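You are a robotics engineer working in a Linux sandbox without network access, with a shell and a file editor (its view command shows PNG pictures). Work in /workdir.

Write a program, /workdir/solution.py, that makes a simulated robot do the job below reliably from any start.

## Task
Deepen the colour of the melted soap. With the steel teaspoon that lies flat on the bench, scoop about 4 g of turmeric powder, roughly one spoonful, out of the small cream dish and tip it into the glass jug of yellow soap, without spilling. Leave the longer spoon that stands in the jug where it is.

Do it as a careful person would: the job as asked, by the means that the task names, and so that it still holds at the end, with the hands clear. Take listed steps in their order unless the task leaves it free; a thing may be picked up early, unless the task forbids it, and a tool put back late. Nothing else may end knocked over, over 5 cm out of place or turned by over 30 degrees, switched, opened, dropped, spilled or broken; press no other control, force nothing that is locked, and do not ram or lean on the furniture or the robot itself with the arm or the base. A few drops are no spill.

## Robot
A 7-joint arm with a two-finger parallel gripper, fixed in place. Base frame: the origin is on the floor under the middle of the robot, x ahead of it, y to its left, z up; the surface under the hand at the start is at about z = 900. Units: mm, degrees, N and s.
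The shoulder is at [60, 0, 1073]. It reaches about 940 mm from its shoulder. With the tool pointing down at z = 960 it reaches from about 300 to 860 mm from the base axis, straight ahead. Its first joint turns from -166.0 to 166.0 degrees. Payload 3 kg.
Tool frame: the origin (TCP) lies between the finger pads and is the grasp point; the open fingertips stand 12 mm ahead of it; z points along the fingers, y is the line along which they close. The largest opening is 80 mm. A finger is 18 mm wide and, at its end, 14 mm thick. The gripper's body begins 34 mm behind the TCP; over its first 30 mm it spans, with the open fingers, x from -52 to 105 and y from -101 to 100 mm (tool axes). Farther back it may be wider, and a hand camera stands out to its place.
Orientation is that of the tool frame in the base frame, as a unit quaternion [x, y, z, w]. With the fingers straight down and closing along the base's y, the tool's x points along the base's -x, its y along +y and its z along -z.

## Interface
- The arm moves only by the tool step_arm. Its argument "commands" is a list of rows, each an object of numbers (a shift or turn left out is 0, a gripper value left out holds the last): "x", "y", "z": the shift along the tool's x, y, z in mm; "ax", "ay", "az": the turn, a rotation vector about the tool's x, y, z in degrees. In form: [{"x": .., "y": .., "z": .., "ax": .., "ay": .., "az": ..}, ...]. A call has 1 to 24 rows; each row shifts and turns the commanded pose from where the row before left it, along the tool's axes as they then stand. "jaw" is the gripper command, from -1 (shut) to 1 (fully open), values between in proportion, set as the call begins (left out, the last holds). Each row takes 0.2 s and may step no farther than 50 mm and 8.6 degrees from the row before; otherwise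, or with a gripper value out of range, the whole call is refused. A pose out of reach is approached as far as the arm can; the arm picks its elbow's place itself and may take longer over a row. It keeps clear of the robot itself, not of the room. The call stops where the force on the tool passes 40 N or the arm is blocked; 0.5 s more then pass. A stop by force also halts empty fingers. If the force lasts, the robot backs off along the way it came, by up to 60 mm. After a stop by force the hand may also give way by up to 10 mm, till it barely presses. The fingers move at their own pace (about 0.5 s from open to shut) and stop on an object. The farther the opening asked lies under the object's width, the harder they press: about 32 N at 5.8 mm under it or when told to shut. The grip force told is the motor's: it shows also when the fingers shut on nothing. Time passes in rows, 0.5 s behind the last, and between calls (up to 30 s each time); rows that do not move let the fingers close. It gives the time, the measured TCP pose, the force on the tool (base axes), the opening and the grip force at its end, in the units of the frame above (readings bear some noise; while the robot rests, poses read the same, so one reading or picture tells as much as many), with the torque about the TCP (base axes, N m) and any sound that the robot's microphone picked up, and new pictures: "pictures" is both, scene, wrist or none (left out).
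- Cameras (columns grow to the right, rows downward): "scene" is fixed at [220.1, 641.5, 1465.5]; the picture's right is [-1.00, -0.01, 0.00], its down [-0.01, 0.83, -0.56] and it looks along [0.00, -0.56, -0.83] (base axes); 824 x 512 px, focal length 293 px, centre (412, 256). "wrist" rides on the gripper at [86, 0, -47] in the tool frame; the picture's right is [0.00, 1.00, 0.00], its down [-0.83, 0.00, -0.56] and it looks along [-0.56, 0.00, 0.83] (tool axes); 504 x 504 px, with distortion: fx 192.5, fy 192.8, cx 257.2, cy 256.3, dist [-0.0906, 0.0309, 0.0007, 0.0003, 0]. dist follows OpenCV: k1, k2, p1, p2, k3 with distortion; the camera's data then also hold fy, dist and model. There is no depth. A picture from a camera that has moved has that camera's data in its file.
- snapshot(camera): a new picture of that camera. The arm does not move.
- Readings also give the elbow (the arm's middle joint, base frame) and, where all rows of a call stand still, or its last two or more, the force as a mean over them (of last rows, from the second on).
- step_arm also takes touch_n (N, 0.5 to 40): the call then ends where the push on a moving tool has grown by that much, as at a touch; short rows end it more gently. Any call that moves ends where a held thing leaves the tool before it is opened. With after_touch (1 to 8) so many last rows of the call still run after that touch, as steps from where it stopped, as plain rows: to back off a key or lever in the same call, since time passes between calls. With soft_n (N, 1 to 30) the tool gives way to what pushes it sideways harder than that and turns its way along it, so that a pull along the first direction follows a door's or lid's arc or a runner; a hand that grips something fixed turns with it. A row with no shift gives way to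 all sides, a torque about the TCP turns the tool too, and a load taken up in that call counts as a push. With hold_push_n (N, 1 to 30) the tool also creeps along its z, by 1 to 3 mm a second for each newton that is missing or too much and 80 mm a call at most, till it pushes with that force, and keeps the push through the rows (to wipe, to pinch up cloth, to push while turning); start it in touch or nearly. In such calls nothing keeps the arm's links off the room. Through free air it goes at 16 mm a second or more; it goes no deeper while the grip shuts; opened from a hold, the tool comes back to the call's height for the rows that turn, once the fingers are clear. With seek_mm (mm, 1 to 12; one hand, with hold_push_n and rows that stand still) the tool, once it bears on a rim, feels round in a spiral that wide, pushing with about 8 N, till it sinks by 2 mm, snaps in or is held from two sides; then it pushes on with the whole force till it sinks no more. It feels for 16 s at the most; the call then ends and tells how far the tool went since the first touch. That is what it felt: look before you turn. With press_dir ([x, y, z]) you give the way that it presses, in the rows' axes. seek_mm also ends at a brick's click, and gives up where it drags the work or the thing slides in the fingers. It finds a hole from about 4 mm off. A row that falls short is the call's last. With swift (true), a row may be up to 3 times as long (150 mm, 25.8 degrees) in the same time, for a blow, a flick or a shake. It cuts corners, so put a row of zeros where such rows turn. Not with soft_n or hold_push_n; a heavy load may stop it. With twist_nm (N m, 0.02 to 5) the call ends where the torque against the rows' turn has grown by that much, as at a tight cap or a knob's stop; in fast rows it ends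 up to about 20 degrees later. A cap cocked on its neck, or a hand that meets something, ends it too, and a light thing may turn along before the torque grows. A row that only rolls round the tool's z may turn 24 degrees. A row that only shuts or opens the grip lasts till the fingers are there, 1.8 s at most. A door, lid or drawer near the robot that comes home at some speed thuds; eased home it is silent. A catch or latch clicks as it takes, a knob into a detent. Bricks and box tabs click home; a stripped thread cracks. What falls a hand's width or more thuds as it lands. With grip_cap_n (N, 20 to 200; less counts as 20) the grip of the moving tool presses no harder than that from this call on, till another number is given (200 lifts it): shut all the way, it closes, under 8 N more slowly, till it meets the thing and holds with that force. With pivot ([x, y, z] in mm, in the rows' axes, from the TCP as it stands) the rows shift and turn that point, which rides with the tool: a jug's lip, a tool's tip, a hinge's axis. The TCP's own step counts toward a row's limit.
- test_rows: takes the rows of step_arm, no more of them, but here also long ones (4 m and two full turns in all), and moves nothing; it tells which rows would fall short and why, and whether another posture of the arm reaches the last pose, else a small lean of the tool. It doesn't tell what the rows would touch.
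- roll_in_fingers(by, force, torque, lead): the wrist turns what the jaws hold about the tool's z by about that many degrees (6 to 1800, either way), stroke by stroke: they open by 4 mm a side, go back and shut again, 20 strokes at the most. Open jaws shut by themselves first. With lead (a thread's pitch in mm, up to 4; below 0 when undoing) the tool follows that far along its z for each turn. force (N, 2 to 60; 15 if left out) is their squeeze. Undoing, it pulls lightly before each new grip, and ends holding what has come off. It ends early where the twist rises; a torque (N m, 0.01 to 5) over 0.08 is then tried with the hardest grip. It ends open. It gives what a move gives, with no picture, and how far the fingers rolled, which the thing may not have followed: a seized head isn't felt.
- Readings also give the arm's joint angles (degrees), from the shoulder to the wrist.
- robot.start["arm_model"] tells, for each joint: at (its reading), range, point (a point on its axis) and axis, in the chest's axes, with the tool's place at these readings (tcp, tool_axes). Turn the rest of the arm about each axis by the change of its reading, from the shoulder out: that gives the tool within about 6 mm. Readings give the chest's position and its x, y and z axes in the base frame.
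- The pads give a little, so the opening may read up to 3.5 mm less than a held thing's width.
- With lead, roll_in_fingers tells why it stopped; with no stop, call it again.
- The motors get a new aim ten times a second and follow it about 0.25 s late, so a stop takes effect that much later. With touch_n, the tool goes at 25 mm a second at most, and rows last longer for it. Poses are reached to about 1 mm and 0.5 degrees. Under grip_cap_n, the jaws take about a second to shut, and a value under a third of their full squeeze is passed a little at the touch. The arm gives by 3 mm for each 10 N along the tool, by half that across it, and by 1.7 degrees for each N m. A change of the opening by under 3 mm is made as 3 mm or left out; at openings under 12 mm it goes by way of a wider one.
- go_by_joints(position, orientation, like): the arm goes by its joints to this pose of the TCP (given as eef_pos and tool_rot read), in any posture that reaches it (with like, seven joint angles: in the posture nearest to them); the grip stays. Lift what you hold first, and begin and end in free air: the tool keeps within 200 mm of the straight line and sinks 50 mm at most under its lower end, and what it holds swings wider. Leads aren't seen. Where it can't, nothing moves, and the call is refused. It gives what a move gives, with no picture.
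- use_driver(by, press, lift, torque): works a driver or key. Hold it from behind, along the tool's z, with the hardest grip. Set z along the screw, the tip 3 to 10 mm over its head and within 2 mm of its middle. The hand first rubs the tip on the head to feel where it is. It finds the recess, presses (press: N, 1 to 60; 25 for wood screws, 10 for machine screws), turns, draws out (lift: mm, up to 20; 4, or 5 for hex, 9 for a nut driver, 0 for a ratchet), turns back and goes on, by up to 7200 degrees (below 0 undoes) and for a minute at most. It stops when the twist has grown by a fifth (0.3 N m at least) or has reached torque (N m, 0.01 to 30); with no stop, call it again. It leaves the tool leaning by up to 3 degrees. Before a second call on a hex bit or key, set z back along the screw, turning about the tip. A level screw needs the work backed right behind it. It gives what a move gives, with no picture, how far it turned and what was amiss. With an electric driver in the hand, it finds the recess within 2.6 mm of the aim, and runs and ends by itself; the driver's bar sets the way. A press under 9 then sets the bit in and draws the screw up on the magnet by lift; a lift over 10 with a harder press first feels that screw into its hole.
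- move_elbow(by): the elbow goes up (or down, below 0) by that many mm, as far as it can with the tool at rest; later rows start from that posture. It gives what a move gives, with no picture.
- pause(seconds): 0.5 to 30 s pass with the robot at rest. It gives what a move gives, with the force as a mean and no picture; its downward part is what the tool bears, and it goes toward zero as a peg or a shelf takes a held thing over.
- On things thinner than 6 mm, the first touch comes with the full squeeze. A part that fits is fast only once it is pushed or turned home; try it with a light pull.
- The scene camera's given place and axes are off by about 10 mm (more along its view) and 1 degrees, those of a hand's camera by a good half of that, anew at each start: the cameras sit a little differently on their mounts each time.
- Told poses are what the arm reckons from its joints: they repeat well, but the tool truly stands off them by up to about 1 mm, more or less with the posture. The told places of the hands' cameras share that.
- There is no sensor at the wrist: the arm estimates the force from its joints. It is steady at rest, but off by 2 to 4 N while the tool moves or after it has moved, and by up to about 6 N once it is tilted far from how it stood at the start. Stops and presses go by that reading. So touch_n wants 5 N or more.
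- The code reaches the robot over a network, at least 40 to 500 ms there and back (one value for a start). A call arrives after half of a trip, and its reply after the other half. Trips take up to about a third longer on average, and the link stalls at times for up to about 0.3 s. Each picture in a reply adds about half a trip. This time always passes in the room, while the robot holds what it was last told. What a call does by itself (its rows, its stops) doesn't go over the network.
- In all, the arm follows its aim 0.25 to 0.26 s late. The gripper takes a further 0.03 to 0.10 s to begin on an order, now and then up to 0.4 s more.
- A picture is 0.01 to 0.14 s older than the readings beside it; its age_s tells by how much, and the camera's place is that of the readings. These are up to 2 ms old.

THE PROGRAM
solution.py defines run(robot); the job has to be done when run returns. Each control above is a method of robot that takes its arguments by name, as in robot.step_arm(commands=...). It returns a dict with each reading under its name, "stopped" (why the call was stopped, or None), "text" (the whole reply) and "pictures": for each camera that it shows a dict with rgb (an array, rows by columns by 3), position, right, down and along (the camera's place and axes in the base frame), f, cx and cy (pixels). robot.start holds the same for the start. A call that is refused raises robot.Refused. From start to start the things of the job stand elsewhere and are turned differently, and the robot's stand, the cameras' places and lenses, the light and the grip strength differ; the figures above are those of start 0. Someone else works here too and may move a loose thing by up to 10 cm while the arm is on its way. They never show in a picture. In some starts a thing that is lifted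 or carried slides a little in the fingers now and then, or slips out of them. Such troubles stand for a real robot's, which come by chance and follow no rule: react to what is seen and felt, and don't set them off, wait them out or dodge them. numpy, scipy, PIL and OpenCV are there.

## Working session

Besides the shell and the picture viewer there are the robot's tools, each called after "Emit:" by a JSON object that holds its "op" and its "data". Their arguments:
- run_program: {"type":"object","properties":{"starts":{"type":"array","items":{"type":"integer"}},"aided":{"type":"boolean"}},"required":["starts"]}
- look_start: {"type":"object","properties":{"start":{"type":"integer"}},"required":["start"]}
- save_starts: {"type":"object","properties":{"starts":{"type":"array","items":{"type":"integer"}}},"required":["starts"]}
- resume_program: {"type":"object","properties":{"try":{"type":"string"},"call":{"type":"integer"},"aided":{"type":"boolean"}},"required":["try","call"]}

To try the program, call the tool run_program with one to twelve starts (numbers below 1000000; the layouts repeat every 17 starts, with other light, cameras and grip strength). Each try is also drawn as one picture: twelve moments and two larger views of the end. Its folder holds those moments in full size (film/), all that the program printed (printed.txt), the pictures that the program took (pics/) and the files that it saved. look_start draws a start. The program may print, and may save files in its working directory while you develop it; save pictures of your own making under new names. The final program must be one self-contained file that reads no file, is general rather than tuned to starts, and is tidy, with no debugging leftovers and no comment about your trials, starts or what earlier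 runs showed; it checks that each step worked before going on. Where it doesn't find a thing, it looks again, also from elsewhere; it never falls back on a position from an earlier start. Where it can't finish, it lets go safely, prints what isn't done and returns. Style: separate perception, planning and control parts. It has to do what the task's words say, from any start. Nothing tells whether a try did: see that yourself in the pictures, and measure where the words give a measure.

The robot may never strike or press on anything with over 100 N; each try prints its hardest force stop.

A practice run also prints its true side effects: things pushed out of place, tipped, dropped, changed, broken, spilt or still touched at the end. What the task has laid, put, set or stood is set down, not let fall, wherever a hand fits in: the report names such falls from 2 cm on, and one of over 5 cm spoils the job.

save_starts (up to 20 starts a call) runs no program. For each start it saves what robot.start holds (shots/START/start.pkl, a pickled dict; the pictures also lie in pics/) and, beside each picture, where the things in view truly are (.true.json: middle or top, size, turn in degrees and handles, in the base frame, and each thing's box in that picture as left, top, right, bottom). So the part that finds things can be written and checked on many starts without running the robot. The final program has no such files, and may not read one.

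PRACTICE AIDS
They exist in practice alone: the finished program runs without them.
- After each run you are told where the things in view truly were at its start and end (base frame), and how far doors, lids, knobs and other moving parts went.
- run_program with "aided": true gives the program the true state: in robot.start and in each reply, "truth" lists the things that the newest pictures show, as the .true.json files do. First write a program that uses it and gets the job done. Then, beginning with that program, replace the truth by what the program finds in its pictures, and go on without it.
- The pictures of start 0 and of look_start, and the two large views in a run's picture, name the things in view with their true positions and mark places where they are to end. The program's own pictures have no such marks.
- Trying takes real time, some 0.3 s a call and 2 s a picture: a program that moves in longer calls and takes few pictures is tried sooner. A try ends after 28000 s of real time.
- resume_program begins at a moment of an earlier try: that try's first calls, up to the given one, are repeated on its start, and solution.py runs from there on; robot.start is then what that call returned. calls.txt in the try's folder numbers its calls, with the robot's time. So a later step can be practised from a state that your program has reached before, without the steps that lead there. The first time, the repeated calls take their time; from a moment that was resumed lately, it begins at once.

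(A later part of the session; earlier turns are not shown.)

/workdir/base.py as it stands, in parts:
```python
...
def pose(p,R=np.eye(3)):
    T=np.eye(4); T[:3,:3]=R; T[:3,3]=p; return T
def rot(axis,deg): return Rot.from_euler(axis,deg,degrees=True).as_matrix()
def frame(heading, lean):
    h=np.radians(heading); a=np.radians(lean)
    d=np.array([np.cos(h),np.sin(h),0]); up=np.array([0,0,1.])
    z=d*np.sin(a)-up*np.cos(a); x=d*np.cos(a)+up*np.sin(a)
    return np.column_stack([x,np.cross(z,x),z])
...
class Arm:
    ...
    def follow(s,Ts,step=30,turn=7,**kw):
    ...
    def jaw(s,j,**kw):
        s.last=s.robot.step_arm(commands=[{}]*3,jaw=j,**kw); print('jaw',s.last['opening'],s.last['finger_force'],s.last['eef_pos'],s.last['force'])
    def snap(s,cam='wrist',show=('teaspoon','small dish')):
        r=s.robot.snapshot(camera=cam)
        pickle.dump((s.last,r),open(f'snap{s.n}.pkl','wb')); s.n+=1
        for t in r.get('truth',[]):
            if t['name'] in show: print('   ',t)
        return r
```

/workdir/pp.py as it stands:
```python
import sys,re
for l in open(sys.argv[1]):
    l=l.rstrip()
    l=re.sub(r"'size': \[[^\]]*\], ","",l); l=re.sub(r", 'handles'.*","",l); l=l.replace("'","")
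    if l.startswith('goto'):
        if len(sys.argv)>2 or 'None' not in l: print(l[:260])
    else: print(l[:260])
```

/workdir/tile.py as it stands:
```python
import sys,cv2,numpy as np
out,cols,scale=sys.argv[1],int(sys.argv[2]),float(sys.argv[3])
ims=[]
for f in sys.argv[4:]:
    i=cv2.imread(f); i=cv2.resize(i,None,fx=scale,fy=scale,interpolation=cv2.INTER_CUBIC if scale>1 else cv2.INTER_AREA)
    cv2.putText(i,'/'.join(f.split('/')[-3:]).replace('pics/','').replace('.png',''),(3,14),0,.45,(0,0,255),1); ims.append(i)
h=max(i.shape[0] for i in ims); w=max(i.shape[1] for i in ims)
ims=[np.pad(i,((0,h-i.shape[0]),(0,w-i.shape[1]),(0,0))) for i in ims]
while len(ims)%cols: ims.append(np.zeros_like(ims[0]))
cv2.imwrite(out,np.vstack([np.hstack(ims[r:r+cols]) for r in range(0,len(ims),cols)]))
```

Emit:
{"op": "run_program", "data": {"starts": [3,5,7,9,11,17], "aided": true}}

```text
start 3: the program ran to its end; ended at 94 s after 74 calls; force stops 0; side effects: none; picture: runs/005_start3/film.png
truly, at the start (base frame, mm): teaspoon middle [111.0, 477.0, 907.0], turned -65.0 degrees; small dish middle [196.0, 313.0, 916.0], turned 77.0 degrees; glass measuring jug middle [487.0, 461.0, 954.0], turned 152.0 degrees; kitchen scale tare button middle [137.0, 675.0, 919.0], slid to -0.0 (shut 0.0, open 2.0); kitchen scale middle [159.0, 774.0, 909.0], turned -45.0 degrees
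truly, at the end (base frame, mm): teaspoon middle [112.0, 478.0, 907.0], turned -69.0 degrees; small dish middle [196.0, 313.0, 916.0], turned 77.0 degrees; glass measuring jug middle [487.0, 461.0, 954.0], turned 152.0 degrees; kitchen scale tare button middle [137.0, 675.0, 919.0], slid to -0.0 (shut 0.0, open 2.0); kitchen scale middle [159.0, 774.0, 909.0], turned -45.0 degrees; stirring spoon middle [496.0, 496.0, 965.0], turned -147.0 degrees
truly, parts that move: kitchen scale tare button slides from 0 (shut) to 2 (open) mm: -0 at the start, -0 to -0 on the way, -0 at the end
, 496.0, 907.0]]}
===== 10 -15
goto [105.99 492.87 929.58] err [ 0.21  0.93 -1.18] [ 0.16 -0.13 -0.1 ] None [57.8, 8.3, 28.3, 130.5, -10.7, 51.6, -18.6] 72.5 [-0.9, 0.4, -0.3] 28.4 0.0
goto [105.99 492.87 914.58] err [ 0.41  0.93 -0.78] [ 0.09 -0.23 -0.01] None [57.9, 10.1, 28.0, 130.9, -12.0, 49.7, -17.6] 73.8 [-1.5, 1.0, 2.4] 28.1 0.0
jaw 6.2 37.9 [106.4, 493.8, 913.9] [-1.6, 0.5, 1.1]
goto [105.99 492.87 949.58] err [ 0.41  0.73 -1.08] [ 0.09 -0.23 -0.01] None [57.2, 6.0, 28.9, 129.8, -8.9, 54.1, -20.0] 78.8 [0.7, -0.4, -2.6] 6.2 38.4
    {'name': 'teaspoon', 'centre': [112.0, 478.0, 942.0], 'size': [140.0, 29.0, 14.0], 'yaw': -69.0, 'tilt': 1, 'foot_top_z': [934.0, 949.0], 'handles': [[105.0, 497.0, 941.0]]}
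goto [105.99 492.87 914.58] err [-0.19  0.93 -0.58] [ 0.09 -0.23 -0.01] None [57.6, 10.1, 28.4, 130.9, -12.1, 49.7, -17.5] 80.7 [1.8, 0.6, 2.8] 6.2 38.1
jaw 28.1 0.1 [105.8, 493.8, 914.0] [1.4, 0.8, 1.4]
goto [105.99 492.87 944.58] err [ 0.51  0.53 -0.58] [ 0.09 -0.23 -0.01] None [56.9, 6.5, 29.2, 130.1, -9.3, 53.4, -19.6] 82.8 [0.6, 0.1, 0.7] 28.1 0.0
    {'name': 'teaspoon', 'centre': [111.0, 478.0, 907.0], 'size': [140.0, 29.0, 14.0], 'yaw': -69.0, 'tilt': 5, 'foot_top_z': [899.0, 915.0], 'handles': [[104.0, 496.0, 907.0]]}
===== 10 -28
goto [100.59 505.11 929.58] err [ 0.11  0.89 -0.98] [ 0.14 -0.07 -0.01] None [57.9, 10.4, 29.0, 127.9, -11.5, 52.6, -16.3] 83.7 [-1.0, -1.4, 1.2] 28.1 0.1
goto [100.59 505.11 914.58] err [ 0.01  1.19 -0.58] [ 0.08 -0.17 -0.08] None [58.1, 12.2, 28.7, 128.2, -12.8, 50.7, -15.4] 85.1 [-0.5, -2.2, 4.4] 28.1 0.1
jaw 6.8 38.1 [100.2, 506.5, 914.0] [-1.5, -2.0, 4.9]
goto [100.59 505.11 949.58] err [-0.39  0.99 -1.58] [ 0.02 -0.27 -0.09] None [57.3, 8.2, 29.7, 127.2, -9.9, 55.0, -17.6] 89.6 [1.3, -2.2, -2.5] 6.8 37.9
    {'name': 'teaspoon', 'centre': [111.0, 478.0, 941.0], 'size': [140.0, 29.0, 14.0], 'yaw': -69.0, 'tilt': 5, 'foot_top_z': [933.0, 950.0], 'handles': [[104.0, 496.0, 941.0]]}
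goto [100.59 505.11 914.58] err [ 0.31  1.29 -0.58] [ 0.02 -0.27 -0.09] None [57.7, 12.2, 29.0, 128.3, -12.9, 50.7, -15.4] 91.5 [2.6, -0.8, 1.1] 6.8 37.7
jaw 27.8 0.0 [100.8, 506.3, 914.0] [2.6, -1.1, 0.5]
goto [100.59 505.11 944.58] err [ 0.71  0.79 -1.58] [ 0.01 -0.26 -0.02] None [57.0, 8.7, 29.9, 127.5, -10.3, 54.2, -17.4] 93.7 [-0.6, 0.6, -2.3] 27.8 0.0
    {'name': 'teaspoon', 'centre': [112.0, 478.0, 907.0], 'size': [140.0, 29.0, 14.0], 'yaw': -69.0, 'tilt': 5, 'foot_top_z': [899.0, 915.0], 'handles': [[105.0, 496.0, 907.0]]}

start 5: the program ran to its end; ended at 97 s after 74 calls; force stops 0; side effects: none; picture: runs/005_start5/film.png
truly, at the start (base frame, mm): teaspoon middle [124.0, 517.0, 907.0], turned -132.0 degrees; small dish middle [365.0, 711.0, 916.0], turned -154.0 degrees; glass measuring jug middle [558.0, 532.0, 954.0], turned 152.0 degrees
truly, at the end (base frame, mm): teaspoon middle [130.0, 514.0, 907.0], turned -103.0 degrees; small dish middle [365.0, 711.0, 916.0], turned -154.0 degrees; glass measuring jug middle [558.0, 532.0, 954.0], turned 152.0 degrees; kitchen scale middle [229.0, 845.0, 909.0], turned -45.0 degrees; stirring spoon middle [567.0, 566.0, 965.0], turned -147.0 degrees
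truly, parts that move: kitchen scale tare button slides from 0 (shut) to 2 (open) mm: -0 at the start, -0 to -0 on the way, -0 at the end
[[133.0, 532.0, 907.0]]}
===== 10 -15
goto [132.69 528.34 929.58] err [0.31 0.06 0.12] [ 0.03 -0.4   0.07] None [45.8, 16.2, 37.0, 121.9, -10.0, 55.1, 16.1] 74.6 [-0.5, 2.4, 0.2] 27.5 0.2
goto [132.69 528.34 914.58] err [-0.09  0.96  0.02] [ 0.06 -0.24  0.07] None [46.4, 18.1, 36.4, 122.1, -11.3, 53.5, 17.1] 76.1 [-0.3, 2.0, -0.5] 27.5 0.1
jaw 5.6 40.9 [132.8, 528.6, 914.5] [0.0, 1.3, -1.1]
goto [132.69 528.34 949.58] err [ 0.71  0.66 -0.28] [ 0.12 -0.34  0.08] None [45.3, 14.2, 37.7, 121.0, -8.3, 57.6, 15.0] 80.7 [-0.5, -0.1, -0.2] 5.6 40.9
    {'name': 'teaspoon', 'centre': [129.0, 514.0, 942.0], 'size': [140.0, 29.0, 14.0], 'yaw': -105.0, 'tilt': 17, 'foot_top_z': [930.0, 953.0], 'handles': [[134.0, 532.0, 942.0]]}
goto [132.69 528.34 914.58] err [0.61 0.46 0.12] [ 0.06 -0.24  0.07] None [46.3, 18.0, 36.4, 122.2, -11.3, 53.5, 17.0] 82.8 [-0.4, 1.8, 0.2] 5.6 41.3
jaw 27.5 0.0 [133.4, 528.8, 914.7] [-0.3, 1.8, -0.3]
goto [132.69 528.34 944.58] err [ 0.91  0.06 -0.58] [-0.01 -0.15  0.06] None [45.3, 14.7, 37.6, 121.3, -8.7, 56.9, 15.3] 85.2 [0.7, 1.0, -3.0] 27.5 0.1
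    {'name': 'teaspoon', 'centre': [129.0, 513.0, 907.0], 'size': [140.0, 29.0, 14.0], 'yaw': -105.0, 'tilt': 18, 'foot_top_z': [896.0, 919.0], 'handles': [[134.0, 532.0, 907.0]]}
===== 10 -28
goto [136.52 541.05 929.58] err [-0.32  0.15 -0.08] [ 0.14 -0.2   0.1 ] None [46.5, 18.7, 36.7, 118.8, -11.7, 56.5, 15.2] 86.3 [0.1, 2.3, -0.3] 27.5 0.0
goto [136.52 541.05 914.58] err [-0.02  0.35 -0.08] [ 0.14 -0.2   0.1 ] None [47.0, 20.3, 36.1, 119.2, -13.0, 54.8, 16.0] 87.7 [-0.7, 0.2, -0.2] 27.5 0.0
jaw 6.2 40.9 [136.5, 541.4, 914.6] [-0.8, 0.2, -0.1]
goto [136.52 541.05 949.58] err [ 0.08 -0.15 -0.28] [ 0.14 -0.2   0.1 ] None [45.9, 16.5, 37.4, 118.2, -10.1, 58.8, 14.1] 92.4 [0.2, -0.4, -1.5] 6.2 41.5
    {'name': 'teaspoon', 'centre': [129.0, 513.0, 942.0], 'size': [140.0, 29.0, 14.0], 'yaw': -103.0, 'tilt': 17, 'foot_top_z': [930.0, 954.0], 'handles': [[134.0, 532.0, 942.0]]}
goto [136.52 541.05 914.58] err [0.28 0.95 0.12] [ 0.14 -0.2   0.1 ] None [47.0, 20.4, 36.0, 119.1, -13.0, 54.8, 15.9] 94.4 [0.2, 0.7, 0.2] 6.2 41.5
jaw 28.2 0.1 [136.9, 542.0, 914.8] [0.2, 0.7, 0.4]
goto [136.52 541.05 944.58] err [0.88 0.45 0.32] [ 0.05 -0.27  0.09] None [46.0, 17.1, 37.2, 118.3, -10.6, 58.2, 14.3] 96.8 [0.4, 1.2, -2.2] 28.2 0.1
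    {'name': 'teaspoon', 'centre': [130.0, 514.0, 907.0], 'size': [140.0, 29.0, 14.0], 'yaw': -103.0, 'tilt': 18, 'foot_top_z': [896.0, 919.0], 'handles': [[134.0, 533.0, 907.0]]}

start 7: the program ran to its end; ended at 85 s after 58 calls; force stops 0; side effects: none; picture: runs/005_start7/film.png
truly, at the start (base frame, mm): teaspoon middle [-11.0, 514.0, 907.0], turned 103.0 degrees; small dish middle [241.0, 360.0, 916.0], turned -134.0 degrees; glass measuring jug middle [523.0, 426.0, 954.0], turned 151.0 degrees; kitchen scale tare button middle [173.0, 639.0, 919.0], slid to -0.0 (shut 0.0, open 2.0)
truly, at the end (base frame, mm): teaspoon middle [-11.0, 514.0, 907.0], turned 103.0 degrees; small dish middle [241.0, 360.0, 916.0], turned -134.0 degrees; glass measuring jug middle [523.0, 426.0, 954.0], turned 151.0 degrees; kitchen scale tare button middle [173.0, 639.0, 919.0], slid to -0.0 (shut 0.0, open 2.0); kitchen scale middle [194.0, 739.0, 909.0], turned -45.0 degrees
truly, parts that move: kitchen scale tare button slides from 0 (shut) to 2 (open) mm: -0 at the start, -0 to -0 on the way, -0 at the end
28.1 0.0
jaw 0.0 32.3 [-66.5, 478.8, 941.6] [-0.5, -0.6, 0.9]
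goto [ -7.63 499.38 948.2 ] err [-59.47 -20.78  28.  ] [  0.19  -0.15 -51.71] None [18.9, -16.8, 85.0, 134.7, 22.4, 49.2, 113.8] 62.3 [-0.4, -0.9, 0.0] 0.0 32.3
LOST
jaw 28.1 0.0 [-67.1, 478.6, 976.2] [-0.3, -1.1, -0.1]
goto [ -7.63 499.38 943.2 ] err [-59.37 -20.88  28.9 ] [  0.09  -0.07 -51.71] None [17.5, -16.5, 86.5, 134.9, 22.3, 48.5, 113.9] 64.7 [0.0, -0.8, 1.2] 28.1 0.1
    {'name': 'teaspoon', 'centre': [-11.0, 514.0, 907.0], 'size': [140.0, 29.0, 14.0], 'yaw': 103.0, 'tilt': 0, 'foot_top_z': [900.0, 914.0], 'handles': [[-6.0, 495.0, 907.0]]}
===== 10 -15
goto [ -7.39 498.37 929.58] err [-57.81 -20.07  27.62] [  8.97  -0.19 -50.6 ] None [18.7, -15.3, 84.8, 139.3, 36.1, 41.3, 102.4] 66.1 [0.0, -1.9, 1.4] 28.1 0.1
goto [ -7.39 498.37 914.58] err [-58.41 -20.67  28.32] [  8.9   -0.28 -50.59] None [12.5, -13.9, 91.7, 139.9, 35.8, 38.8, 102.6] 67.6 [0.3, -1.4, 1.6] 28.1 0.0
jaw 0.0 32.7 [-66.1, 477.6, 942.9] [-0.1, -1.4, 1.8]
goto [ -7.39 498.37 949.58] err [-58.61 -20.47  28.62] [  8.97  -0.19 -50.58] None [24.6, -18.0, 77.9, 138.3, 36.9, 45.5, 102.2] 72.4 [1.1, -1.7, -0.3] 0.0 32.8
LOST
jaw 28.1 0.1 [-66.0, 477.9, 978.2] [0.6, -2.4, 0.6]
goto [ -7.39 498.37 944.58] err [-58.71 -20.37  28.42] [  9.03  -0.17 -51.18] None [23.4, -17.1, 79.4, 138.5, 36.4, 44.4, 102.0] 74.8 [1.4, -1.2, 0.0] 28.1 0.0
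    {'name': 'teaspoon', 'centre': [-11.0, 514.0, 907.0], 'size': [140.0, 29.0, 14.0], 'yaw': 103.0, 'tilt': 0, 'foot_top_z': [900.0, 914.0], 'handles': [[-6.0, 495.0, 907.0]]}
===== 10 -28
goto [ -4.47 485.7  929.58] err [-50.13 -13.5   27.92] [  9.03  -0.16 -51.16] None [21.8, -15.6, 80.7, 140.6, 36.4, 41.6, 100.5] 76.0 [2.0, 0.2, -0.8] 28.1 0.0
goto [ -4.47 485.7  914.58] err [-49.03 -13.5   28.52] [  9.18  -0.15 -51.03] None [16.5, -13.2, 86.5, 141.3, 35.0, 38.6, 101.3] 77.5 [1.4, -1.5, -0.5] 28.1 0.1
jaw 0.0 32.0 [-53.7, 472.1, 942.9] [1.0, -1.7, -0.1]
goto [ -4.47 485.7  949.58] err [-49.23 -13.5   28.02] [  9.18  -0.15 -51.03] None [26.6, -18.7, 74.8, 139.6, 37.6, 45.9, 99.9] 82.3 [0.6, -0.2, 1.4] 0.0 32.1
LOST
jaw 28.1 0.0 [-53.7, 472.2, 977.6] [0.7, -0.1, 1.3]
goto [ -4.47 485.7  944.58] err [-49.63 -13.3   27.92] [  9.03  -0.16 -51.16] None [25.6, -17.8, 76.1, 139.9, 37.3, 44.7, 100.1] 84.7 [0.2, -1.1, 0.4] 28.1 0.2
    {'name': 'teaspoon', 'centre': [-11.0, 514.0, 907.0], 'size': [140.0, 29.0, 14.0], 'yaw': 103.0, 'tilt': 0, 'foot_top_z': [900.0, 914.0], 'handles': [[-6.0, 495.0, 907.0]]}

start 9: the program ran to its end; ended at 94 s after 74 calls; force stops 0; side effects: none; picture: runs/005_start9/film.png
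truly, at the start (base frame, mm): teaspoon middle [57.0, 576.0, 907.0], turned -132.0 degrees; small dish middle [406.0, 329.0, 916.0], turned -85.0 degrees; glass measuring jug middle [558.0, 461.0, 954.0], turned 152.0 degrees; kitchen scale tare button middle [208.0, 675.0, 919.0], slid to -0.0 (shut 0.0, open 2.0)
truly, at the end (base frame, mm): teaspoon middle [60.0, 572.0, 907.0], turned -136.0 degrees; small dish middle [406.0, 329.0, 916.0], turned -85.0 degrees; glass measuring jug middle [558.0, 461.0, 954.0], turned 152.0 degrees; kitchen scale tare button middle [208.0, 675.0, 919.0], slid to -0.0 (shut 0.0, open 2.0); kitchen scale middle [230.0, 774.0, 909.0], turned -45.0 degrees
truly, parts that move: kitchen scale tare button slides from 0 (shut) to 2 (open) mm: -0 at the start, -0 to -0 on the way, -0 at the end; microwave time dial turns from 0 (shut) to 330 (open) degrees: 0 at the start, 0 to 0 on the way, 0 at the end; microwave start button slides from 0 (shut) to 2 (open) mm: -0 at the start, -0 to -0 on the way, -0 at the end; microwave stop button slides from 0 (shut) to 2 (open) mm: -0 at the start, -0 to -0 on the way, -0 at the end
t_top_z': [900.0, 914.0], 'handles': [[74.0, 586.0, 907.0]]}
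===== 10 -15
goto [ 71.54 584.14 929.58] err [0.56 0.56 0.22] [-0.07 -0.   -0.12] None [82.3, 19.7, 5.1, 112.7, 6.3, 55.0, 39.2] 72.4 [2.4, -1.6, 0.0] 27.5 0.1
goto [ 71.54 584.14 914.58] err [ 0.66  0.86 -0.38] [-0.17 -0.05 -0.13] None [82.1, 21.1, 5.3, 113.1, 6.2, 53.1, 39.1] 73.8 [3.2, -1.8, 1.5] 27.5 0.0
jaw 6.3 23.5 [72.2, 585.0, 914.2] [2.9, -1.7, 1.1]
goto [ 71.54 584.14 949.58] err [ 0.46  0.46 -0.98] [-0.17 -0.05 -0.13] None [81.8, 18.1, 5.6, 112.1, 6.1, 57.2, 39.5] 78.4 [1.2, -1.6, -1.0] 6.3 23.0
    {'name': 'teaspoon', 'centre': [60.0, 572.0, 942.0], 'size': [140.0, 29.0, 14.0], 'yaw': -136.0, 'tilt': 0, 'foot_top_z': [934.0, 949.0], 'handles': [[74.0, 586.0, 941.0]]}
goto [ 71.54 584.14 914.58] err [ 0.46  0.36 -0.48] [-0.17 -0.05 -0.13] None [81.6, 21.1, 5.9, 113.2, 6.0, 53.1, 39.3] 80.4 [2.0, 0.1, 1.4] 6.5 22.8
jaw 28.4 0.1 [72.0, 584.5, 914.1] [2.2, -0.2, 1.0]
goto [ 71.54 584.14 944.58] err [ 0.36  0.16 -0.28] [-0.04 -0.12  0.03] None [81.2, 18.4, 6.2, 112.3, 5.9, 56.6, 39.7] 82.6 [1.3, -1.6, -1.0] 28.4 0.0
    {'name': 'teaspoon', 'centre': [60.0, 572.0, 907.0], 'size': [140.0, 29.0, 14.0], 'yaw': -136.0, 'tilt': 0, 'foot_top_z': [900.0, 914.0], 'handles': [[74.0, 586.0, 907.0]]}
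===== 10 -28
goto [ 80.89 592.17 929.58] err [ 0.41  0.93 -0.38] [-0.17 -0.05 -0.13] None [80.7, 21.2, 6.0, 110.6, 5.6, 55.8, 38.9] 83.5 [1.6, -2.8, -0.1] 28.4 0.0
goto [ 80.89 592.17 914.58] err [ 0.81  0.93 -0.48] [-0.02 -0.11 -0.12] None [80.6, 22.5, 6.1, 111.1, 5.5, 54.0, 38.8] 84.9 [1.7, -1.9, 0.9] 28.4 0.5
jaw 7.0 23.1 [81.7, 593.1, 914.1] [1.5, -1.9, 0.6]
goto [ 80.89 592.17 949.58] err [ 0.81  0.63 -0.58] [-0.02 -0.11 -0.12] None [80.2, 19.4, 6.4, 110.0, 5.5, 58.0, 39.2] 89.5 [2.2, -0.5, -1.2] 7.0 23.2
    {'name': 'teaspoon', 'centre': [60.0, 572.0, 942.0], 'size': [140.0, 29.0, 14.0], 'yaw': -137.0, 'tilt': 1, 'foot_top_z': [934.0, 949.0], 'handles': [[74.0, 585.0, 941.0]]}
goto [ 80.89 592.17 914.58] err [ 0.41  0.93 -0.58] [-0.17 -0.05 -0.13] None [80.1, 22.5, 6.6, 111.1, 5.2, 53.9, 39.0] 91.4 [2.1, -1.5, 0.8] 7.0 23.3
jaw 27.9 0.2 [81.3, 593.1, 914.0] [2.0, -1.3, 0.1]
goto [ 80.89 592.17 944.58] err [ 1.41  0.53 -0.78] [-0.17 -0.05 -0.13] None [79.7, 19.9, 6.9, 110.2, 5.2, 57.4, 39.2] 93.6 [1.2, -1.9, -0.5] 27.9 0.2
    {'name': 'teaspoon', 'centre': [60.0, 572.0, 907.0], 'size': [140.0, 29.0, 14.0], 'yaw': -136.0, 'tilt': 0, 'foot_top_z': [900.0, 914.0], 'handles': [[74.0, 585.0, 907.0]]}

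start 11: the program ran to its end; ended at 107 s after 72 calls; force stops 0; side effects: none; picture: runs/005_start11/film.png
truly, at the start (base frame, mm): teaspoon middle [172.0, 556.0, 907.0], turned 177.0 degrees; small dish middle [175.0, 376.0, 916.0], turned 77.0 degrees; glass measuring jug middle [558.0, 461.0, 954.0], turned 152.0 degrees; kitchen scale tare button middle [208.0, 675.0, 919.0], slid to -0.0 (shut 0.0, open 2.0)
truly, at the end (base frame, mm): teaspoon middle [177.0, 556.0, 907.0], turned 176.0 degrees; small dish middle [175.0, 376.0, 916.0], turned 77.0 degrees; glass measuring jug middle [558.0, 461.0, 954.0], turned 152.0 degrees; kitchen scale tare button middle [208.0, 675.0, 919.0], slid to -0.0 (shut 0.0, open 2.0); kitchen scale middle [230.0, 774.0, 909.0], turned -45.0 degrees; stirring spoon middle [567.0, 496.0, 965.0], turned -147.0 degrees; cube of soap base middle [365.0, 899.0, 916.0], turned -45.0 degrees; cube of soap base middle [342.0, 920.0, 916.0], turned -39.0 degrees; cube of soap base middle [319.0, 944.0, 916.0], turned -47.0 degrees; cube of soap base middle [388.0, 920.0, 916.0], turned -51.0 degrees; melting jug middle [516.0, 842.0, 972.0], turned -15.0 degrees; cube of soap base middle [364.0, 944.0, 916.0], turned -42.0 degrees; cube of soap base middle [297.0, 965.0, 916.0], turned -37.0 degrees; microwave time dial middle [64.0, 943.0, 1046.0], turned to 0.0 degrees (shut 0.0, open 330.0); soap base tub middle [353.0, 955.0, 925.0], turned -45.0 degrees; cube of soap base middle [342.0, 967.0, 916.0], turned -38.0 degrees
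truly, parts that move: kitchen scale tare button slides from 0 (shut) to 2 (open) mm: -0 at the start, -0 to -0 on the way, -0 at the end; microwave time dial turns from 0 (shut) to 330 (open) degrees: 0 at the start, 0 to 0 on the way, 0 at the end; microwave start button slides from 0 (shut) to 2 (open) mm: -0 at the start, -0 to -0 on the way, -0 at the end
.0, 907.0]]}
===== 10 -15
goto [193.84 554.49 929.58] err [-0.34  0.51 -0.18] [-0.15 -0.32 -0.14] None [40.2, 18.1, 35.2, 121.5, -0.9, 44.6, 83.6] 81.5 [-0.6, -0.9, 0.0] 27.7 0.1
goto [193.84 554.49 914.58] err [ 0.56 -0.09 -0.18] [-0.16 -0.32 -0.03] None [38.7, 20.2, 36.5, 121.8, -3.3, 42.8, 85.0] 83.3 [0.8, -1.5, -0.7] 27.7 0.1
jaw 5.7 32.6 [194.3, 554.3, 914.4] [0.8, -1.4, -0.5]
goto [193.84 554.49 949.58] err [ 0.26 -0.09 -0.78] [-0.16 -0.32 -0.03] None [37.5, 16.4, 37.9, 120.9, -0.4, 47.1, 83.7] 88.3 [0.0, -0.7, -1.4] 5.7 32.9
    {'name': 'teaspoon', 'centre': [177.0, 556.0, 941.0], 'size': [140.0, 29.0, 14.0], 'yaw': 173.0, 'tilt': 18, 'foot_top_z': [930.0, 953.0], 'handles': [[196.0, 554.0, 941.0]]}
goto [193.84 554.49 914.58] err [ 0.16 -0.19 -0.08] [-0.16 -0.32 -0.03] None [39.0, 20.1, 36.2, 121.9, -3.1, 42.8, 84.9] 90.7 [0.6, -1.6, 0.0] 5.7 33.1
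jaw 27.7 0.2 [194.2, 554.3, 914.2] [-1.0, -1.3, -0.8]
goto [193.84 554.49 944.58] err [ 0.66 -0.19 -0.08] [-0.02 -0.1  -0.02] None [37.8, 16.8, 37.6, 120.9, -0.4, 46.7, 83.5] 93.2 [0.1, -1.0, -2.2] 27.7 0.0
    {'name': 'teaspoon', 'centre': [177.0, 556.0, 907.0], 'size': [140.0, 29.0, 14.0], 'yaw': 174.0, 'tilt': 18, 'foot_top_z': [896.0, 919.0], 'handles': [[196.0, 554.0, 907.0]]}
===== 10 -28
goto [205.88 552.96 929.58] err [ 0.52 -0.26 -0.98] [ 0.07 -0.01 -0.01] None [37.4, 19.2, 36.8, 120.4, -2.2, 46.1, 80.3] 94.6 [-0.1, -1.5, 0.1] 27.7 0.2
goto [205.88 552.96 914.58] err [ 0.62  0.04 -0.18] [ 0.07 -0.01 -0.01] None [38.1, 20.9, 36.0, 120.6, -3.3, 44.4, 80.8] 96.2 [0.0, -0.8, -0.2] 27.7 0.1
jaw 6.4 32.8 [206.6, 552.9, 914.4] [0.1, -0.8, -0.1]
goto [205.88 552.96 949.58] err [ 0.02  0.14 -1.08] [ 0.07 -0.01 -0.01] None [36.9, 17.1, 37.4, 119.6, -0.7, 48.6, 79.7] 101.2 [-0.4, 0.7, -0.6] 6.4 33.2
    {'name': 'teaspoon', 'centre': [177.0, 556.0, 941.0], 'size': [140.0, 29.0, 14.0], 'yaw': 176.0, 'tilt': 18, 'foot_top_z': [930.0, 953.0], 'handles': [[196.0, 554.0, 941.0]]}
goto [205.88 552.96 914.58] err [ 0.32  0.24 -0.38] [ 0.07 -0.01 -0.01] None [38.4, 20.9, 35.8, 120.6, -3.2, 44.4, 80.8] 103.6 [0.3, -3.0, 1.9] 6.4 33.2
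jaw 28.4 0.1 [206.2, 552.6, 914.1] [-0.2, -2.1, 0.2]
goto [205.88 552.96 944.58] err [ 0.62 -0.76 -0.38] [ 0.07 -0.01 -0.01] None [37.2, 17.3, 37.0, 120.0, -0.8, 48.0, 79.6] 106.1 [-0.3, -1.1, -1.4] 28.4 0.1
    {'name': 'teaspoon', 'centre': [177.0, 556.0, 907.0], 'size': [140.0, 29.0, 14.0], 'yaw': 176.0, 'tilt': 18, 'foot_top_z': [896.0, 919.0], 'handles': [[196.0, 554.0, 907.0]]}

start 17: the program ran to its end; ended at 95 s after 72 calls; force stops 0; side effects: none; picture: runs/005_start17/film.png
truly, at the start (base frame, mm): teaspoon middle [92.0, 574.0, 907.0], turned -75.0 degrees; small dish middle [373.0, 630.0, 916.0], turned 153.0 degrees; glass measuring jug middle [558.0, 390.0, 954.0], turned 151.0 degrees; kitchen scale tare button middle [208.0, 604.0, 919.0], slid to -0.0 (shut 0.0, open 2.0); stirring spoon middle [567.0, 425.0, 965.0], turned -147.0 degrees; kitchen scale middle [230.0, 704.0, 909.0], turned -45.0 degrees
truly, at the end (base frame, mm): teaspoon middle [40.0, 653.0, 907.0], turned -71.0 degrees; small dish middle [373.0, 630.0, 916.0], turned 153.0 degrees; glass measuring jug middle [558.0, 390.0, 954.0], turned 151.0 degrees; kitchen scale tare button middle [208.0, 604.0, 919.0], slid to -0.0 (shut 0.0, open 2.0); kitchen scale middle [230.0, 704.0, 909.0], turned -45.0 degrees
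truly, parts that move: kitchen scale tare button slides from 0 (shut) to 2 (open) mm: -0 at the start, -0 to -0 on the way, -0 at the end; microwave time dial turns from 0 (shut) to 330 (open) degrees: 0 at the start, 0 to 0 on the way, 0 at the end; microwave start button slides from 0 (shut) to 2 (open) mm: -0 at the start, -0 to -0 on the way, -0 at the end; microwave stop button slides from 0 (shut) to 2 (open) mm: -0 at the start, -0 to -0 on the way, -0 at the end; microwave door turns from 0 (shut) to 100 (open) degrees: 0 at the start, 0 to 0 on the way, 0 at the end
ndles': [[34.0, 672.0, 907.0]]}
===== 10 -15
goto [ 34.78 668.17 929.58] err [-0.28 -0.67 -0.18] [ 0.06 -0.03 -0.04] None [83.0, 35.4, 12.5, 87.7, -10.7, 67.6, -10.2] 73.0 [-0.5, -1.4, -0.1] 27.9 0.1
goto [ 34.78 668.17 914.58] err [-0.18  0.33 -0.98] [ 0.06 -0.03 -0.04] None [83.0, 36.7, 12.4, 88.0, -11.1, 66.1, -10.0] 74.4 [0.9, -2.3, 2.4] 27.9 0.0
jaw 6.2 32.3 [34.6, 668.5, 913.7] [0.8, -1.3, 1.0]
goto [ 34.78 668.17 949.58] err [ 0.02  0.03 -0.78] [ 0.06 -0.03 -0.04] None [82.6, 34.2, 13.0, 86.8, -10.6, 69.7, -10.4] 79.4 [1.4, 0.4, -2.7] 6.2 32.2
    {'name': 'teaspoon', 'centre': [40.0, 653.0, 942.0], 'size': [140.0, 29.0, 14.0], 'yaw': -71.0, 'tilt': 0, 'foot_top_z': [935.0, 949.0], 'handles': [[34.0, 671.0, 942.0]]}
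goto [ 34.78 668.17 914.58] err [-0.48  0.13 -0.48] [ 0.06 -0.03 -0.04] None [82.7, 36.7, 12.8, 88.1, -11.3, 66.1, -9.8] 81.3 [0.4, -0.9, 0.1] 6.2 32.2
jaw 28.2 0.0 [34.2, 668.2, 914.1] [0.5, -1.0, 0.5]
goto [ 34.78 668.17 944.58] err [-0.48 -0.27 -1.08] [ 0.06 -0.04  0.05] None [82.3, 34.5, 13.3, 87.1, -10.9, 69.2, -10.2] 83.6 [0.1, -1.3, -1.3] 28.2 0.2
    {'name': 'teaspoon', 'centre': [40.0, 653.0, 907.0], 'size': [140.0, 29.0, 14.0], 'yaw': -71.0, 'tilt': 0, 'foot_top_z': [900.0, 914.0], 'handles': [[33.0, 671.0, 907.0]]}
===== 10 -28
goto [ 30.54 680.46 929.58] err [ 0.06  0.54 -0.08] [ 0.06 -0.03 -0.04] None [83.1, 38.1, 13.1, 83.3, -11.4, 69.5, -9.8] 84.5 [-0.7, -0.2, -0.1] 28.2 0.1
goto [ 30.54 680.46 914.58] err [-0.44  0.14 -0.88] [ 0.06 -0.03 -0.04] None [83.1, 39.2, 13.1, 84.0, -11.8, 67.8, -9.5] 86.0 [-0.2, -1.6, -1.6] 28.2 0.1
jaw 6.8 31.7 [30.1, 680.6, 913.6] [-0.2, -1.5, -1.5]
goto [ 30.54 680.46 949.58] err [-0.74  0.34 -0.98] [ 0.06 -0.03 -0.04] None [82.8, 36.9, 13.7, 82.6, -11.3, 71.5, -9.9] 90.5 [0.2, 0.5, -1.3] 6.8 31.8
    {'name': 'teaspoon', 'centre': [40.0, 653.0, 942.0], 'size': [140.0, 29.0, 14.0], 'yaw': -71.0, 'tilt': 1, 'foot_top_z': [935.0, 949.0], 'handles': [[33.0, 672.0, 942.0]]}
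goto [ 30.54 680.46 914.58] err [-0.54  0.14 -0.88] [ 0.06 -0.03 -0.04] None [82.8, 39.3, 13.5, 83.9, -12.0, 67.9, -9.4] 92.5 [0.2, -1.8, 1.2] 6.8 31.9
jaw 27.6 0.0 [30.0, 680.6, 913.7] [0.2, -1.9, 0.7]
goto [ 30.54 680.46 944.58] err [-0.74  0.24 -1.48] [ 0.06 -0.03 -0.04] None [82.5, 37.2, 14.0, 82.8, -11.6, 71.0, -9.7] 94.5 [1.8, -1.0, -0.9] 27.6 0.0
    {'name': 'teaspoon', 'centre': [40.0, 653.0, 907.0], 'size': [140.0, 29.0, 14.0], 'yaw': -71.0, 'tilt': 0, 'foot_top_z': [900.0, 914.0], 'handles': [[33.0, 672.0, 907.0]]}
```

```bash
cd /workdir; cat > g.py <<'E'
import sys,re
for f in sys.argv[1:]:
    print(f)
    out=''
    for l in open(f):
        if l.startswith('====='): print(out); out=l.strip()
        elif l.startswith('jaw') and float(l.split()[1])<15: out+=' op '+l.split()[1]+' F '+l.split()[2]
        elif 'teaspoon' in l:
            d=eval(l); out+=f" | {d['centre']} {d['yaw']} t{d['tilt']}"
        elif 'LOST' in l: out+=' LOST'
        elif 'stopped' in l: out+=' '+re.search('stopped in row \d+',l).group(0)
    print(out)
E
python3 g.py runs/005_start{3,5,9,11,17}/printed.txt 2>/dev/null
```

```text
runs/005_start3/printed.txt
 | [111.0, 477.0, 907.0] -65.0 t0
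===== 20 -15 op 6.2 F 37.8 | [111.0, 477.0, 942.0] -66.0 t0 | [111.0, 477.0, 907.0] -66.0 t0
===== 0 -15 op 6.2 F 38.2 | [111.0, 477.0, 941.0] -67.0 t1 | [111.0, 477.0, 907.0] -67.0 t0
===== 10 -15 op 6.2 F 37.8 | [111.0, 477.0, 942.0] -67.0 t0 | [111.0, 477.0, 907.0] -67.0 t0
===== 10 -28 op 6.5 F 37.9 | [111.0, 478.0, 942.0] -67.0 t0 | [111.0, 478.0, 907.0] -67.0 t0
===== 20 -15 op 6.2 F 37.7 | [111.0, 478.0, 942.0] -68.0 t0 | [111.0, 478.0, 907.0] -68.0 t0
===== 0 -15 op 6.2 F 37.2 | [111.0, 478.0, 941.0] -68.0 t0 | [112.0, 478.0, 907.0] -68.0 t0
===== 10 -15 op 6.2 F 37.9 | [112.0, 478.0, 942.0] -69.0 t1 | [111.0, 478.0, 907.0] -69.0 t5
===== 10 -28 op 6.8 F 38.1 | [111.0, 478.0, 941.0] -69.0 t5 | [112.0, 478.0, 907.0] -69.0 t5
runs/005_start5/printed.txt
 | [124.0, 517.0, 907.0] -132.0 t0
===== 20 -15 op 5.8 F 41.1 | [124.0, 516.0, 942.0] -132.0 t0 | [124.0, 517.0, 907.0] -132.0 t2
===== 0 -15 op 6.1 F 40.6 | [124.0, 517.0, 941.0] -132.0 t2 | [124.0, 517.0, 907.0] -132.0 t0
===== 10 -15 op 5.9 F 40.6 | [124.0, 517.0, 942.0] -132.0 t0 | [122.0, 518.0, 907.0] -132.0 t18
===== 10 -28 op 6.2 F 40.6 | [123.0, 517.0, 942.0] -130.0 t18 | [123.0, 518.0, 907.0] -130.0 t18
===== 20 -15 op 1.9 F 40.9 | [126.0, 516.0, 946.0] -120.0 t92 | [132.0, 511.0, 907.0] -104.0 t13
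===== 0 -15 op 5.8 F 41.2 | [131.0, 512.0, 942.0] -108.0 t14 | [128.0, 513.0, 907.0] -107.0 t18
===== 10 -15 op 5.6 F 40.9 | [129.0, 514.0, 942.0] -105.0 t17 | [129.0, 513.0, 907.0] -105.0 t18
===== 10 -28 op 6.2 F 40.9 | [129.0, 513.0, 942.0] -103.0 t17 | [130.0, 514.0, 907.0] -103.0 t18
runs/005_start9/printed.txt
 | [57.0, 576.0, 907.0] -132.0 t0
===== 20 -15 op 6.1 F 22.8 | [58.0, 575.0, 942.0] -133.0 t1 | [58.0, 576.0, 907.0] -133.0 t0
===== 0 -15 op 6.5 F 22.9 | [58.0, 575.0, 941.0] -133.0 t0 | [58.0, 575.0, 907.0] -133.0 t0
===== 10 -15 op 6.1 F 23.5 | [59.0, 575.0, 942.0] -134.0 t2 | [59.0, 575.0, 907.0] -134.0 t0
===== 10 -28 op 7.0 F 23.2 | [59.0, 575.0, 942.0] -135.0 t1 | [59.0, 574.0, 907.0] -135.0 t0
===== 20 -15 op 6.3 F 22.7 | [59.0, 573.0, 942.0] -135.0 t1 | [60.0, 573.0, 907.0] -135.0 t0
===== 0 -15 op 6.6 F 23.2 | [60.0, 573.0, 942.0] -136.0 t1 | [60.0, 573.0, 907.0] -136.0 t0
===== 10 -15 op 6.3 F 23.5 | [60.0, 572.0, 942.0] -136.0 t0 | [60.0, 572.0, 907.0] -136.0 t0
===== 10 -28 op 7.0 F 23.1 | [60.0, 572.0, 942.0] -137.0 t1 | [60.0, 572.0, 907.0] -136.0 t0
runs/005_start11/printed.txt
 | [172.0, 556.0, 907.0] 177.0 t0
===== 20 -15 op 5.9 F 33.4 stopped in row 8 LOST | [178.0, 552.0, 907.0] 177.0 t13
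===== 0 -15 op 5.9 F 32.9 | [178.0, 553.0, 941.0] 173.0 t12 | [179.0, 553.0, 907.0] 173.0 t13
===== 10 -15 op 2.2 F 33.4 | [180.0, 556.0, 940.0] 163.0 t89 | [181.0, 564.0, 907.0] 150.0 t18
===== 10 -28 op 6.4 F 33.1 | [181.0, 563.0, 942.0] 152.0 t18 | [181.0, 563.0, 907.0] 152.0 t18
===== 20 -15 op 2.2 F 33.3 | [180.0, 560.0, 946.0] 162.0 t91 | [177.0, 552.0, 907.0] 174.0 t13
===== 0 -15 op 5.7 F 33.2 | [178.0, 553.0, 942.0] 171.0 t16 | [178.0, 557.0, 907.0] 171.0 t18
===== 10 -15 op 5.7 F 32.6 | [177.0, 556.0, 941.0] 173.0 t18 | [177.0, 556.0, 907.0] 174.0 t18
===== 10 -28 op 6.4 F 32.8 | [177.0, 556.0, 941.0] 176.0 t18 | [177.0, 556.0, 907.0] 176.0 t18
runs/005_start17/printed.txt
 | [92.0, 574.0, 907.0] -75.0 t0
===== 20 -15 op 0.0 F 24.2 LOST | [38.0, 656.0, 907.0] -76.0 t18
===== 0 -15 op 5.9 F 32.2 | [38.0, 656.0, 942.0] -74.0 t18 | [38.0, 657.0, 907.0] -74.0 t18
===== 10 -15 op 1.9 F 32.5 | [41.0, 658.0, 946.0] -64.0 t91 | [46.0, 659.0, 907.0] -47.0 t13
===== 10 -28 op 6.5 F 31.8 | [46.0, 659.0, 942.0] -49.0 t13 | [45.0, 659.0, 907.0] -49.0 t13
===== 20 -15 op 1.9 F 32.0 | [43.0, 657.0, 945.0] -59.0 t87 | [37.0, 652.0, 907.0] -73.0 t18
===== 0 -15 op 5.9 F 32.1 | [38.0, 652.0, 942.0] -71.0 t19 | [40.0, 653.0, 907.0] -71.0 t0
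===== 10 -15 op 6.2 F 32.3 | [40.0, 653.0, 942.0] -71.0 t0 | [40.0, 653.0, 907.0] -71.0 t0
===== 10 -28 op 6.8 F 31.7 | [40.0, 653.0, 942.0] -71.0 t1 | [40.0, 653.0, 907.0] -71.0 t0
```

```bash
cd /workdir; cat >> base.py <<'E'
_log=open('log.txt','w')
import builtins
def print(*a): builtins.print(*a,file=_log,flush=True)
up=lambda z: pose([0,0,z])
def truth(r,name): 
    l=[t for t in r['truth'] if t['name']==name]
    return l[0] if l else None
def pick(A,robot,LEAN=10,X=-26):
    sp=truth(robot.start,'teaspoon')
    a=np.radians(LEAN)
    G=pose([X-6*np.sin(a),0,12*np.cos(a)+9*np.sin(a)+1.2],frame(0,LEAN))
    first=True
    for i in range(5):
        c=np.array(sp['centre']); c[2]=900
        S0=pose(c,rot('z',sp['yaw']))
        if first: A.follow(up(150)@S0@G,jaw=-0.3); first=False
        A.follow(up(25)@S0@G,jaw=-.3)
        r=robot.snapshot(camera='both') if False else A.snap(show=('teaspoon',))
        s2=truth(r,'teaspoon') or truth(A.snap('scene'),'teaspoon')
        if s2['centre']!=sp['centre']: sp=s2; continue
        A.follow(S0@G,step=4); A.jaw(-1)
        A.follow(up(100)@S0@G,step=15); r=A.snap(show=('teaspoon',))
        if A.last['opening']>4: return S0,G
        sp=truth(r,'teaspoon')
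E
cat base.py > solution.py; cat >> solution.py <<'E'
def run(robot):
    A=Arm(robot)
    S0,G=pick(A,robot)
    T={t['name']:t for t in robot.start['truth']}
    dish=np.array(T['small dish']['centre']); dish[2]=900
    H=-30
    D=pose(dish,rot('z',H))
    TIP=np.array([70,0,10.])
    def at(F,x,z,pitch): return F@pose([x,0,z],rot('y',pitch))@pose(-TIP)@G
    A.follow(at(D,-5,100,0)); A.snap()
    A.follow(at(D,-12,35,45)); A.snap()
    A.follow([at(D,-5,22,45),at(D,5,12,42)],step=3,turn=2); A.snap()
    A.follow([at(D,15,11,33),at(D,22,15,22)],step=3,turn=2); A.snap()
    A.follow([at(D,26,24,10),at(D,26,36,0),at(D,24,50,-3)],step=3,turn=2); A.snap()
    A.snap('scene')
    A.follow(at(D,24,150,-3),step=10); A.snap()
    jug=np.array(T['glass measuring jug']['centre']); jug[2]=900
    J=pose(jug+[-40,10,0],rot('z',-55))
    A.follow(at(J,15,150,-3),step=10,turn=3); A.snap(); A.snap('scene')
    A.follow(at(J,10,110,20),step=10,turn=3); A.snap()
    A.follow(at(J,5,90,40),step=10,turn=3); A.snap()
    A.follow(at(J,0,80,55),step=10,turn=3); A.snap()
    A.follow(at(J,0,80,70),step=10,turn=3); A.snap(show=('teaspoon','small dish','glass measuring jug'))
    A.follow(at(J,15,160,0)); A.snap()
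    A.follow(up(150)@S0@G)
    A.follow([up(10)@S0@G]); A.follow(up(0)@S0@G,step=4); A.jaw(-.3)
    A.follow(up(150)@S0@G); A.snap()
E
```

```text
(no output)
```

Emit:
{"op": "run_program", "data": {"starts": [10], "aided": true}}

```text
start 10: the program ran to its end; ended at 63 s after 45 calls; force stops 0; side effects: none; picture: runs/006_start10/film.png
truly, at the start (base frame, mm): teaspoon middle [-10.0, 581.0, 907.0], turned -40.0 degrees; small dish middle [234.0, 535.0, 916.0], turned -156.0 degrees; glass measuring jug middle [487.0, 461.0, 954.0], turned 152.0 degrees; kitchen scale tare button middle [137.0, 675.0, 919.0], slid to -0.0 (shut 0.0, open 2.0)
truly, at the end (base frame, mm): teaspoon middle [-4.0, 533.0, 907.0], turned -50.0 degrees; small dish middle [234.0, 535.0, 916.0], turned -156.0 degrees; glass measuring jug middle [487.0, 461.0, 954.0], turned 152.0 degrees; kitchen scale tare button middle [137.0, 675.0, 919.0], slid to -0.0 (shut 0.0, open 2.0); kitchen scale middle [159.0, 774.0, 909.0], turned -45.0 degrees; microwave start button middle [15.0, 934.0, 946.0], slid to -0.0 (shut 0.0, open 2.0); microwave stop button middle [-16.0, 965.0, 946.0], slid to -0.0 (shut 0.0, open 2.0)
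truly, parts that move: kitchen scale tare button slides from 0 (shut) to 2 (open) mm: -0 at the start, -0 to -0 on the way, -0 at the end; microwave start button slides from 0 (shut) to 2 (open) mm: -0 at the start, -0 to -0 on the way, -0 at the end; microwave stop button slides from 0 (shut) to 2 (open) mm: -0 at the start, -0 to -0 on the way, -0 at the end; microwave time dial turns from 0 (shut) to 330 (open) degrees: 0 at the start, 0 to 0 on the way, 0 at the end
```

```bash
cd /workdir; python3 pp.py runs/006_start10/log.txt | grep -v "small dish" | cut -c1-170; python3 tile.py v/a.png 4 0.8 $(ls runs/006_start10/pics/*wrist.png | sed -n 2,17p)
```

```text
    {name: teaspoon, centre: [-10.0, 581.0, 907.0], yaw: -40.0, tilt: 0, foot_top_z: [900.0, 914.0]
jaw 6.6 35.0 [-29.7, 598.3, 914.9] [-1.5, 0.2, -0.1]
goto [ -30.72  598.38 1014.58] err [  1.22  -0.58 -47.48] [ 0.05 -0.13  0.04] stopped in row 4: the held thing left the tool; the commanded pose is now the measured one [
    {name: teaspoon, centre: [-15.0, 581.0, 907.0], yaw: -41.0, tilt: 18, foot_top_z: [896.0, 919.0]
    {name: teaspoon, centre: [-15.0, 581.0, 907.0], yaw: -41.0, tilt: 18, foot_top_z: [896.0, 919.0]
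jaw 6.3 35.0 [-35.5, 598.9, 914.7] [-1.0, -1.4, 0.3]
    {name: teaspoon, centre: [-14.0, 581.0, 1007.0], yaw: -39.0, tilt: 18, foot_top_z: [996.0, 1019.0]
    {name: teaspoon, centre: [169.0, 572.0, 997.0], yaw: -28.0, tilt: 18, foot_top_z: [986.0, 1009.0]
    {name: teaspoon, centre: [180.0, 567.0, 983.0], yaw: -27.0, tilt: 49, foot_top_z: [925.0, 1041.0]
    {name: teaspoon, centre: [192.0, 560.0, 957.0], yaw: -27.0, tilt: 46, foot_top_z: [902.0, 1013.0]
    {name: teaspoon, centre: [196.0, 557.0, 939.0], yaw: -28.0, tilt: 29, foot_top_z: [902.0, 977.0]
    {name: teaspoon, centre: [195.0, 558.0, 944.0], yaw: -28.0, tilt: 18, foot_top_z: [930.0, 958.0]
    {name: teaspoon, centre: [195.0, 558.0, 944.0], yaw: -28.0, tilt: 18, foot_top_z: [930.0, 958.0]
    {name: teaspoon, centre: [195.0, 558.0, 1044.0], yaw: -28.0, tilt: 18, foot_top_z: [1030.0, 1059.0]
    {name: teaspoon, centre: [417.0, 516.0, 1044.0], yaw: -52.0, tilt: 20, foot_top_z: [1029.0, 1058.0]
    {name: teaspoon, centre: [416.0, 516.0, 1044.0], yaw: -52.0, tilt: 20, foot_top_z: [1029.0, 1058.0]
    {name: teaspoon, centre: [415.0, 518.0, 1032.0], yaw: -52.0, tilt: 29, foot_top_z: [996.0, 1067.0]
    {name: teaspoon, centre: [419.0, 514.0, 1033.0], yaw: -50.0, tilt: 49, foot_top_z: [977.0, 1088.0]
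    {name: teaspoon, centre: [424.0, 510.0, 1034.0], yaw: -39.0, tilt: 100, foot_top_z: [970.0, 1098.0]
    {name: teaspoon, centre: [433.0, 498.0, 1043.0], yaw: -31.0, tilt: 101, foot_top_z: [974.0, 1113.0]
    {name: glass measuring jug, centre: [487.0, 461.0, 954.0], yaw: 152.0, tilt: 0, foot_top_z: [900.0, 1009.0]
    {name: teaspoon, centre: [419.0, 518.0, 1055.0], yaw: -45.0, tilt: 93, foot_top_z: [1036.0, 1073.0]
goto [ -35.41  598.74 1064.58] err [28.51 -5.44  0.42] [-0.01  0.02  0.89] stopped in row 15: the held thing left the tool; the commanded pose is now the measured one [75
jaw 27.9 0.1 [-35.1, 599.5, 915.6] [-2.5, -0.4, 2.7]
    {name: teaspoon, centre: [-4.0, 533.0, 907.0], yaw: -50.0, tilt: 5, foot_top_z: [899.0, 915.0]
```

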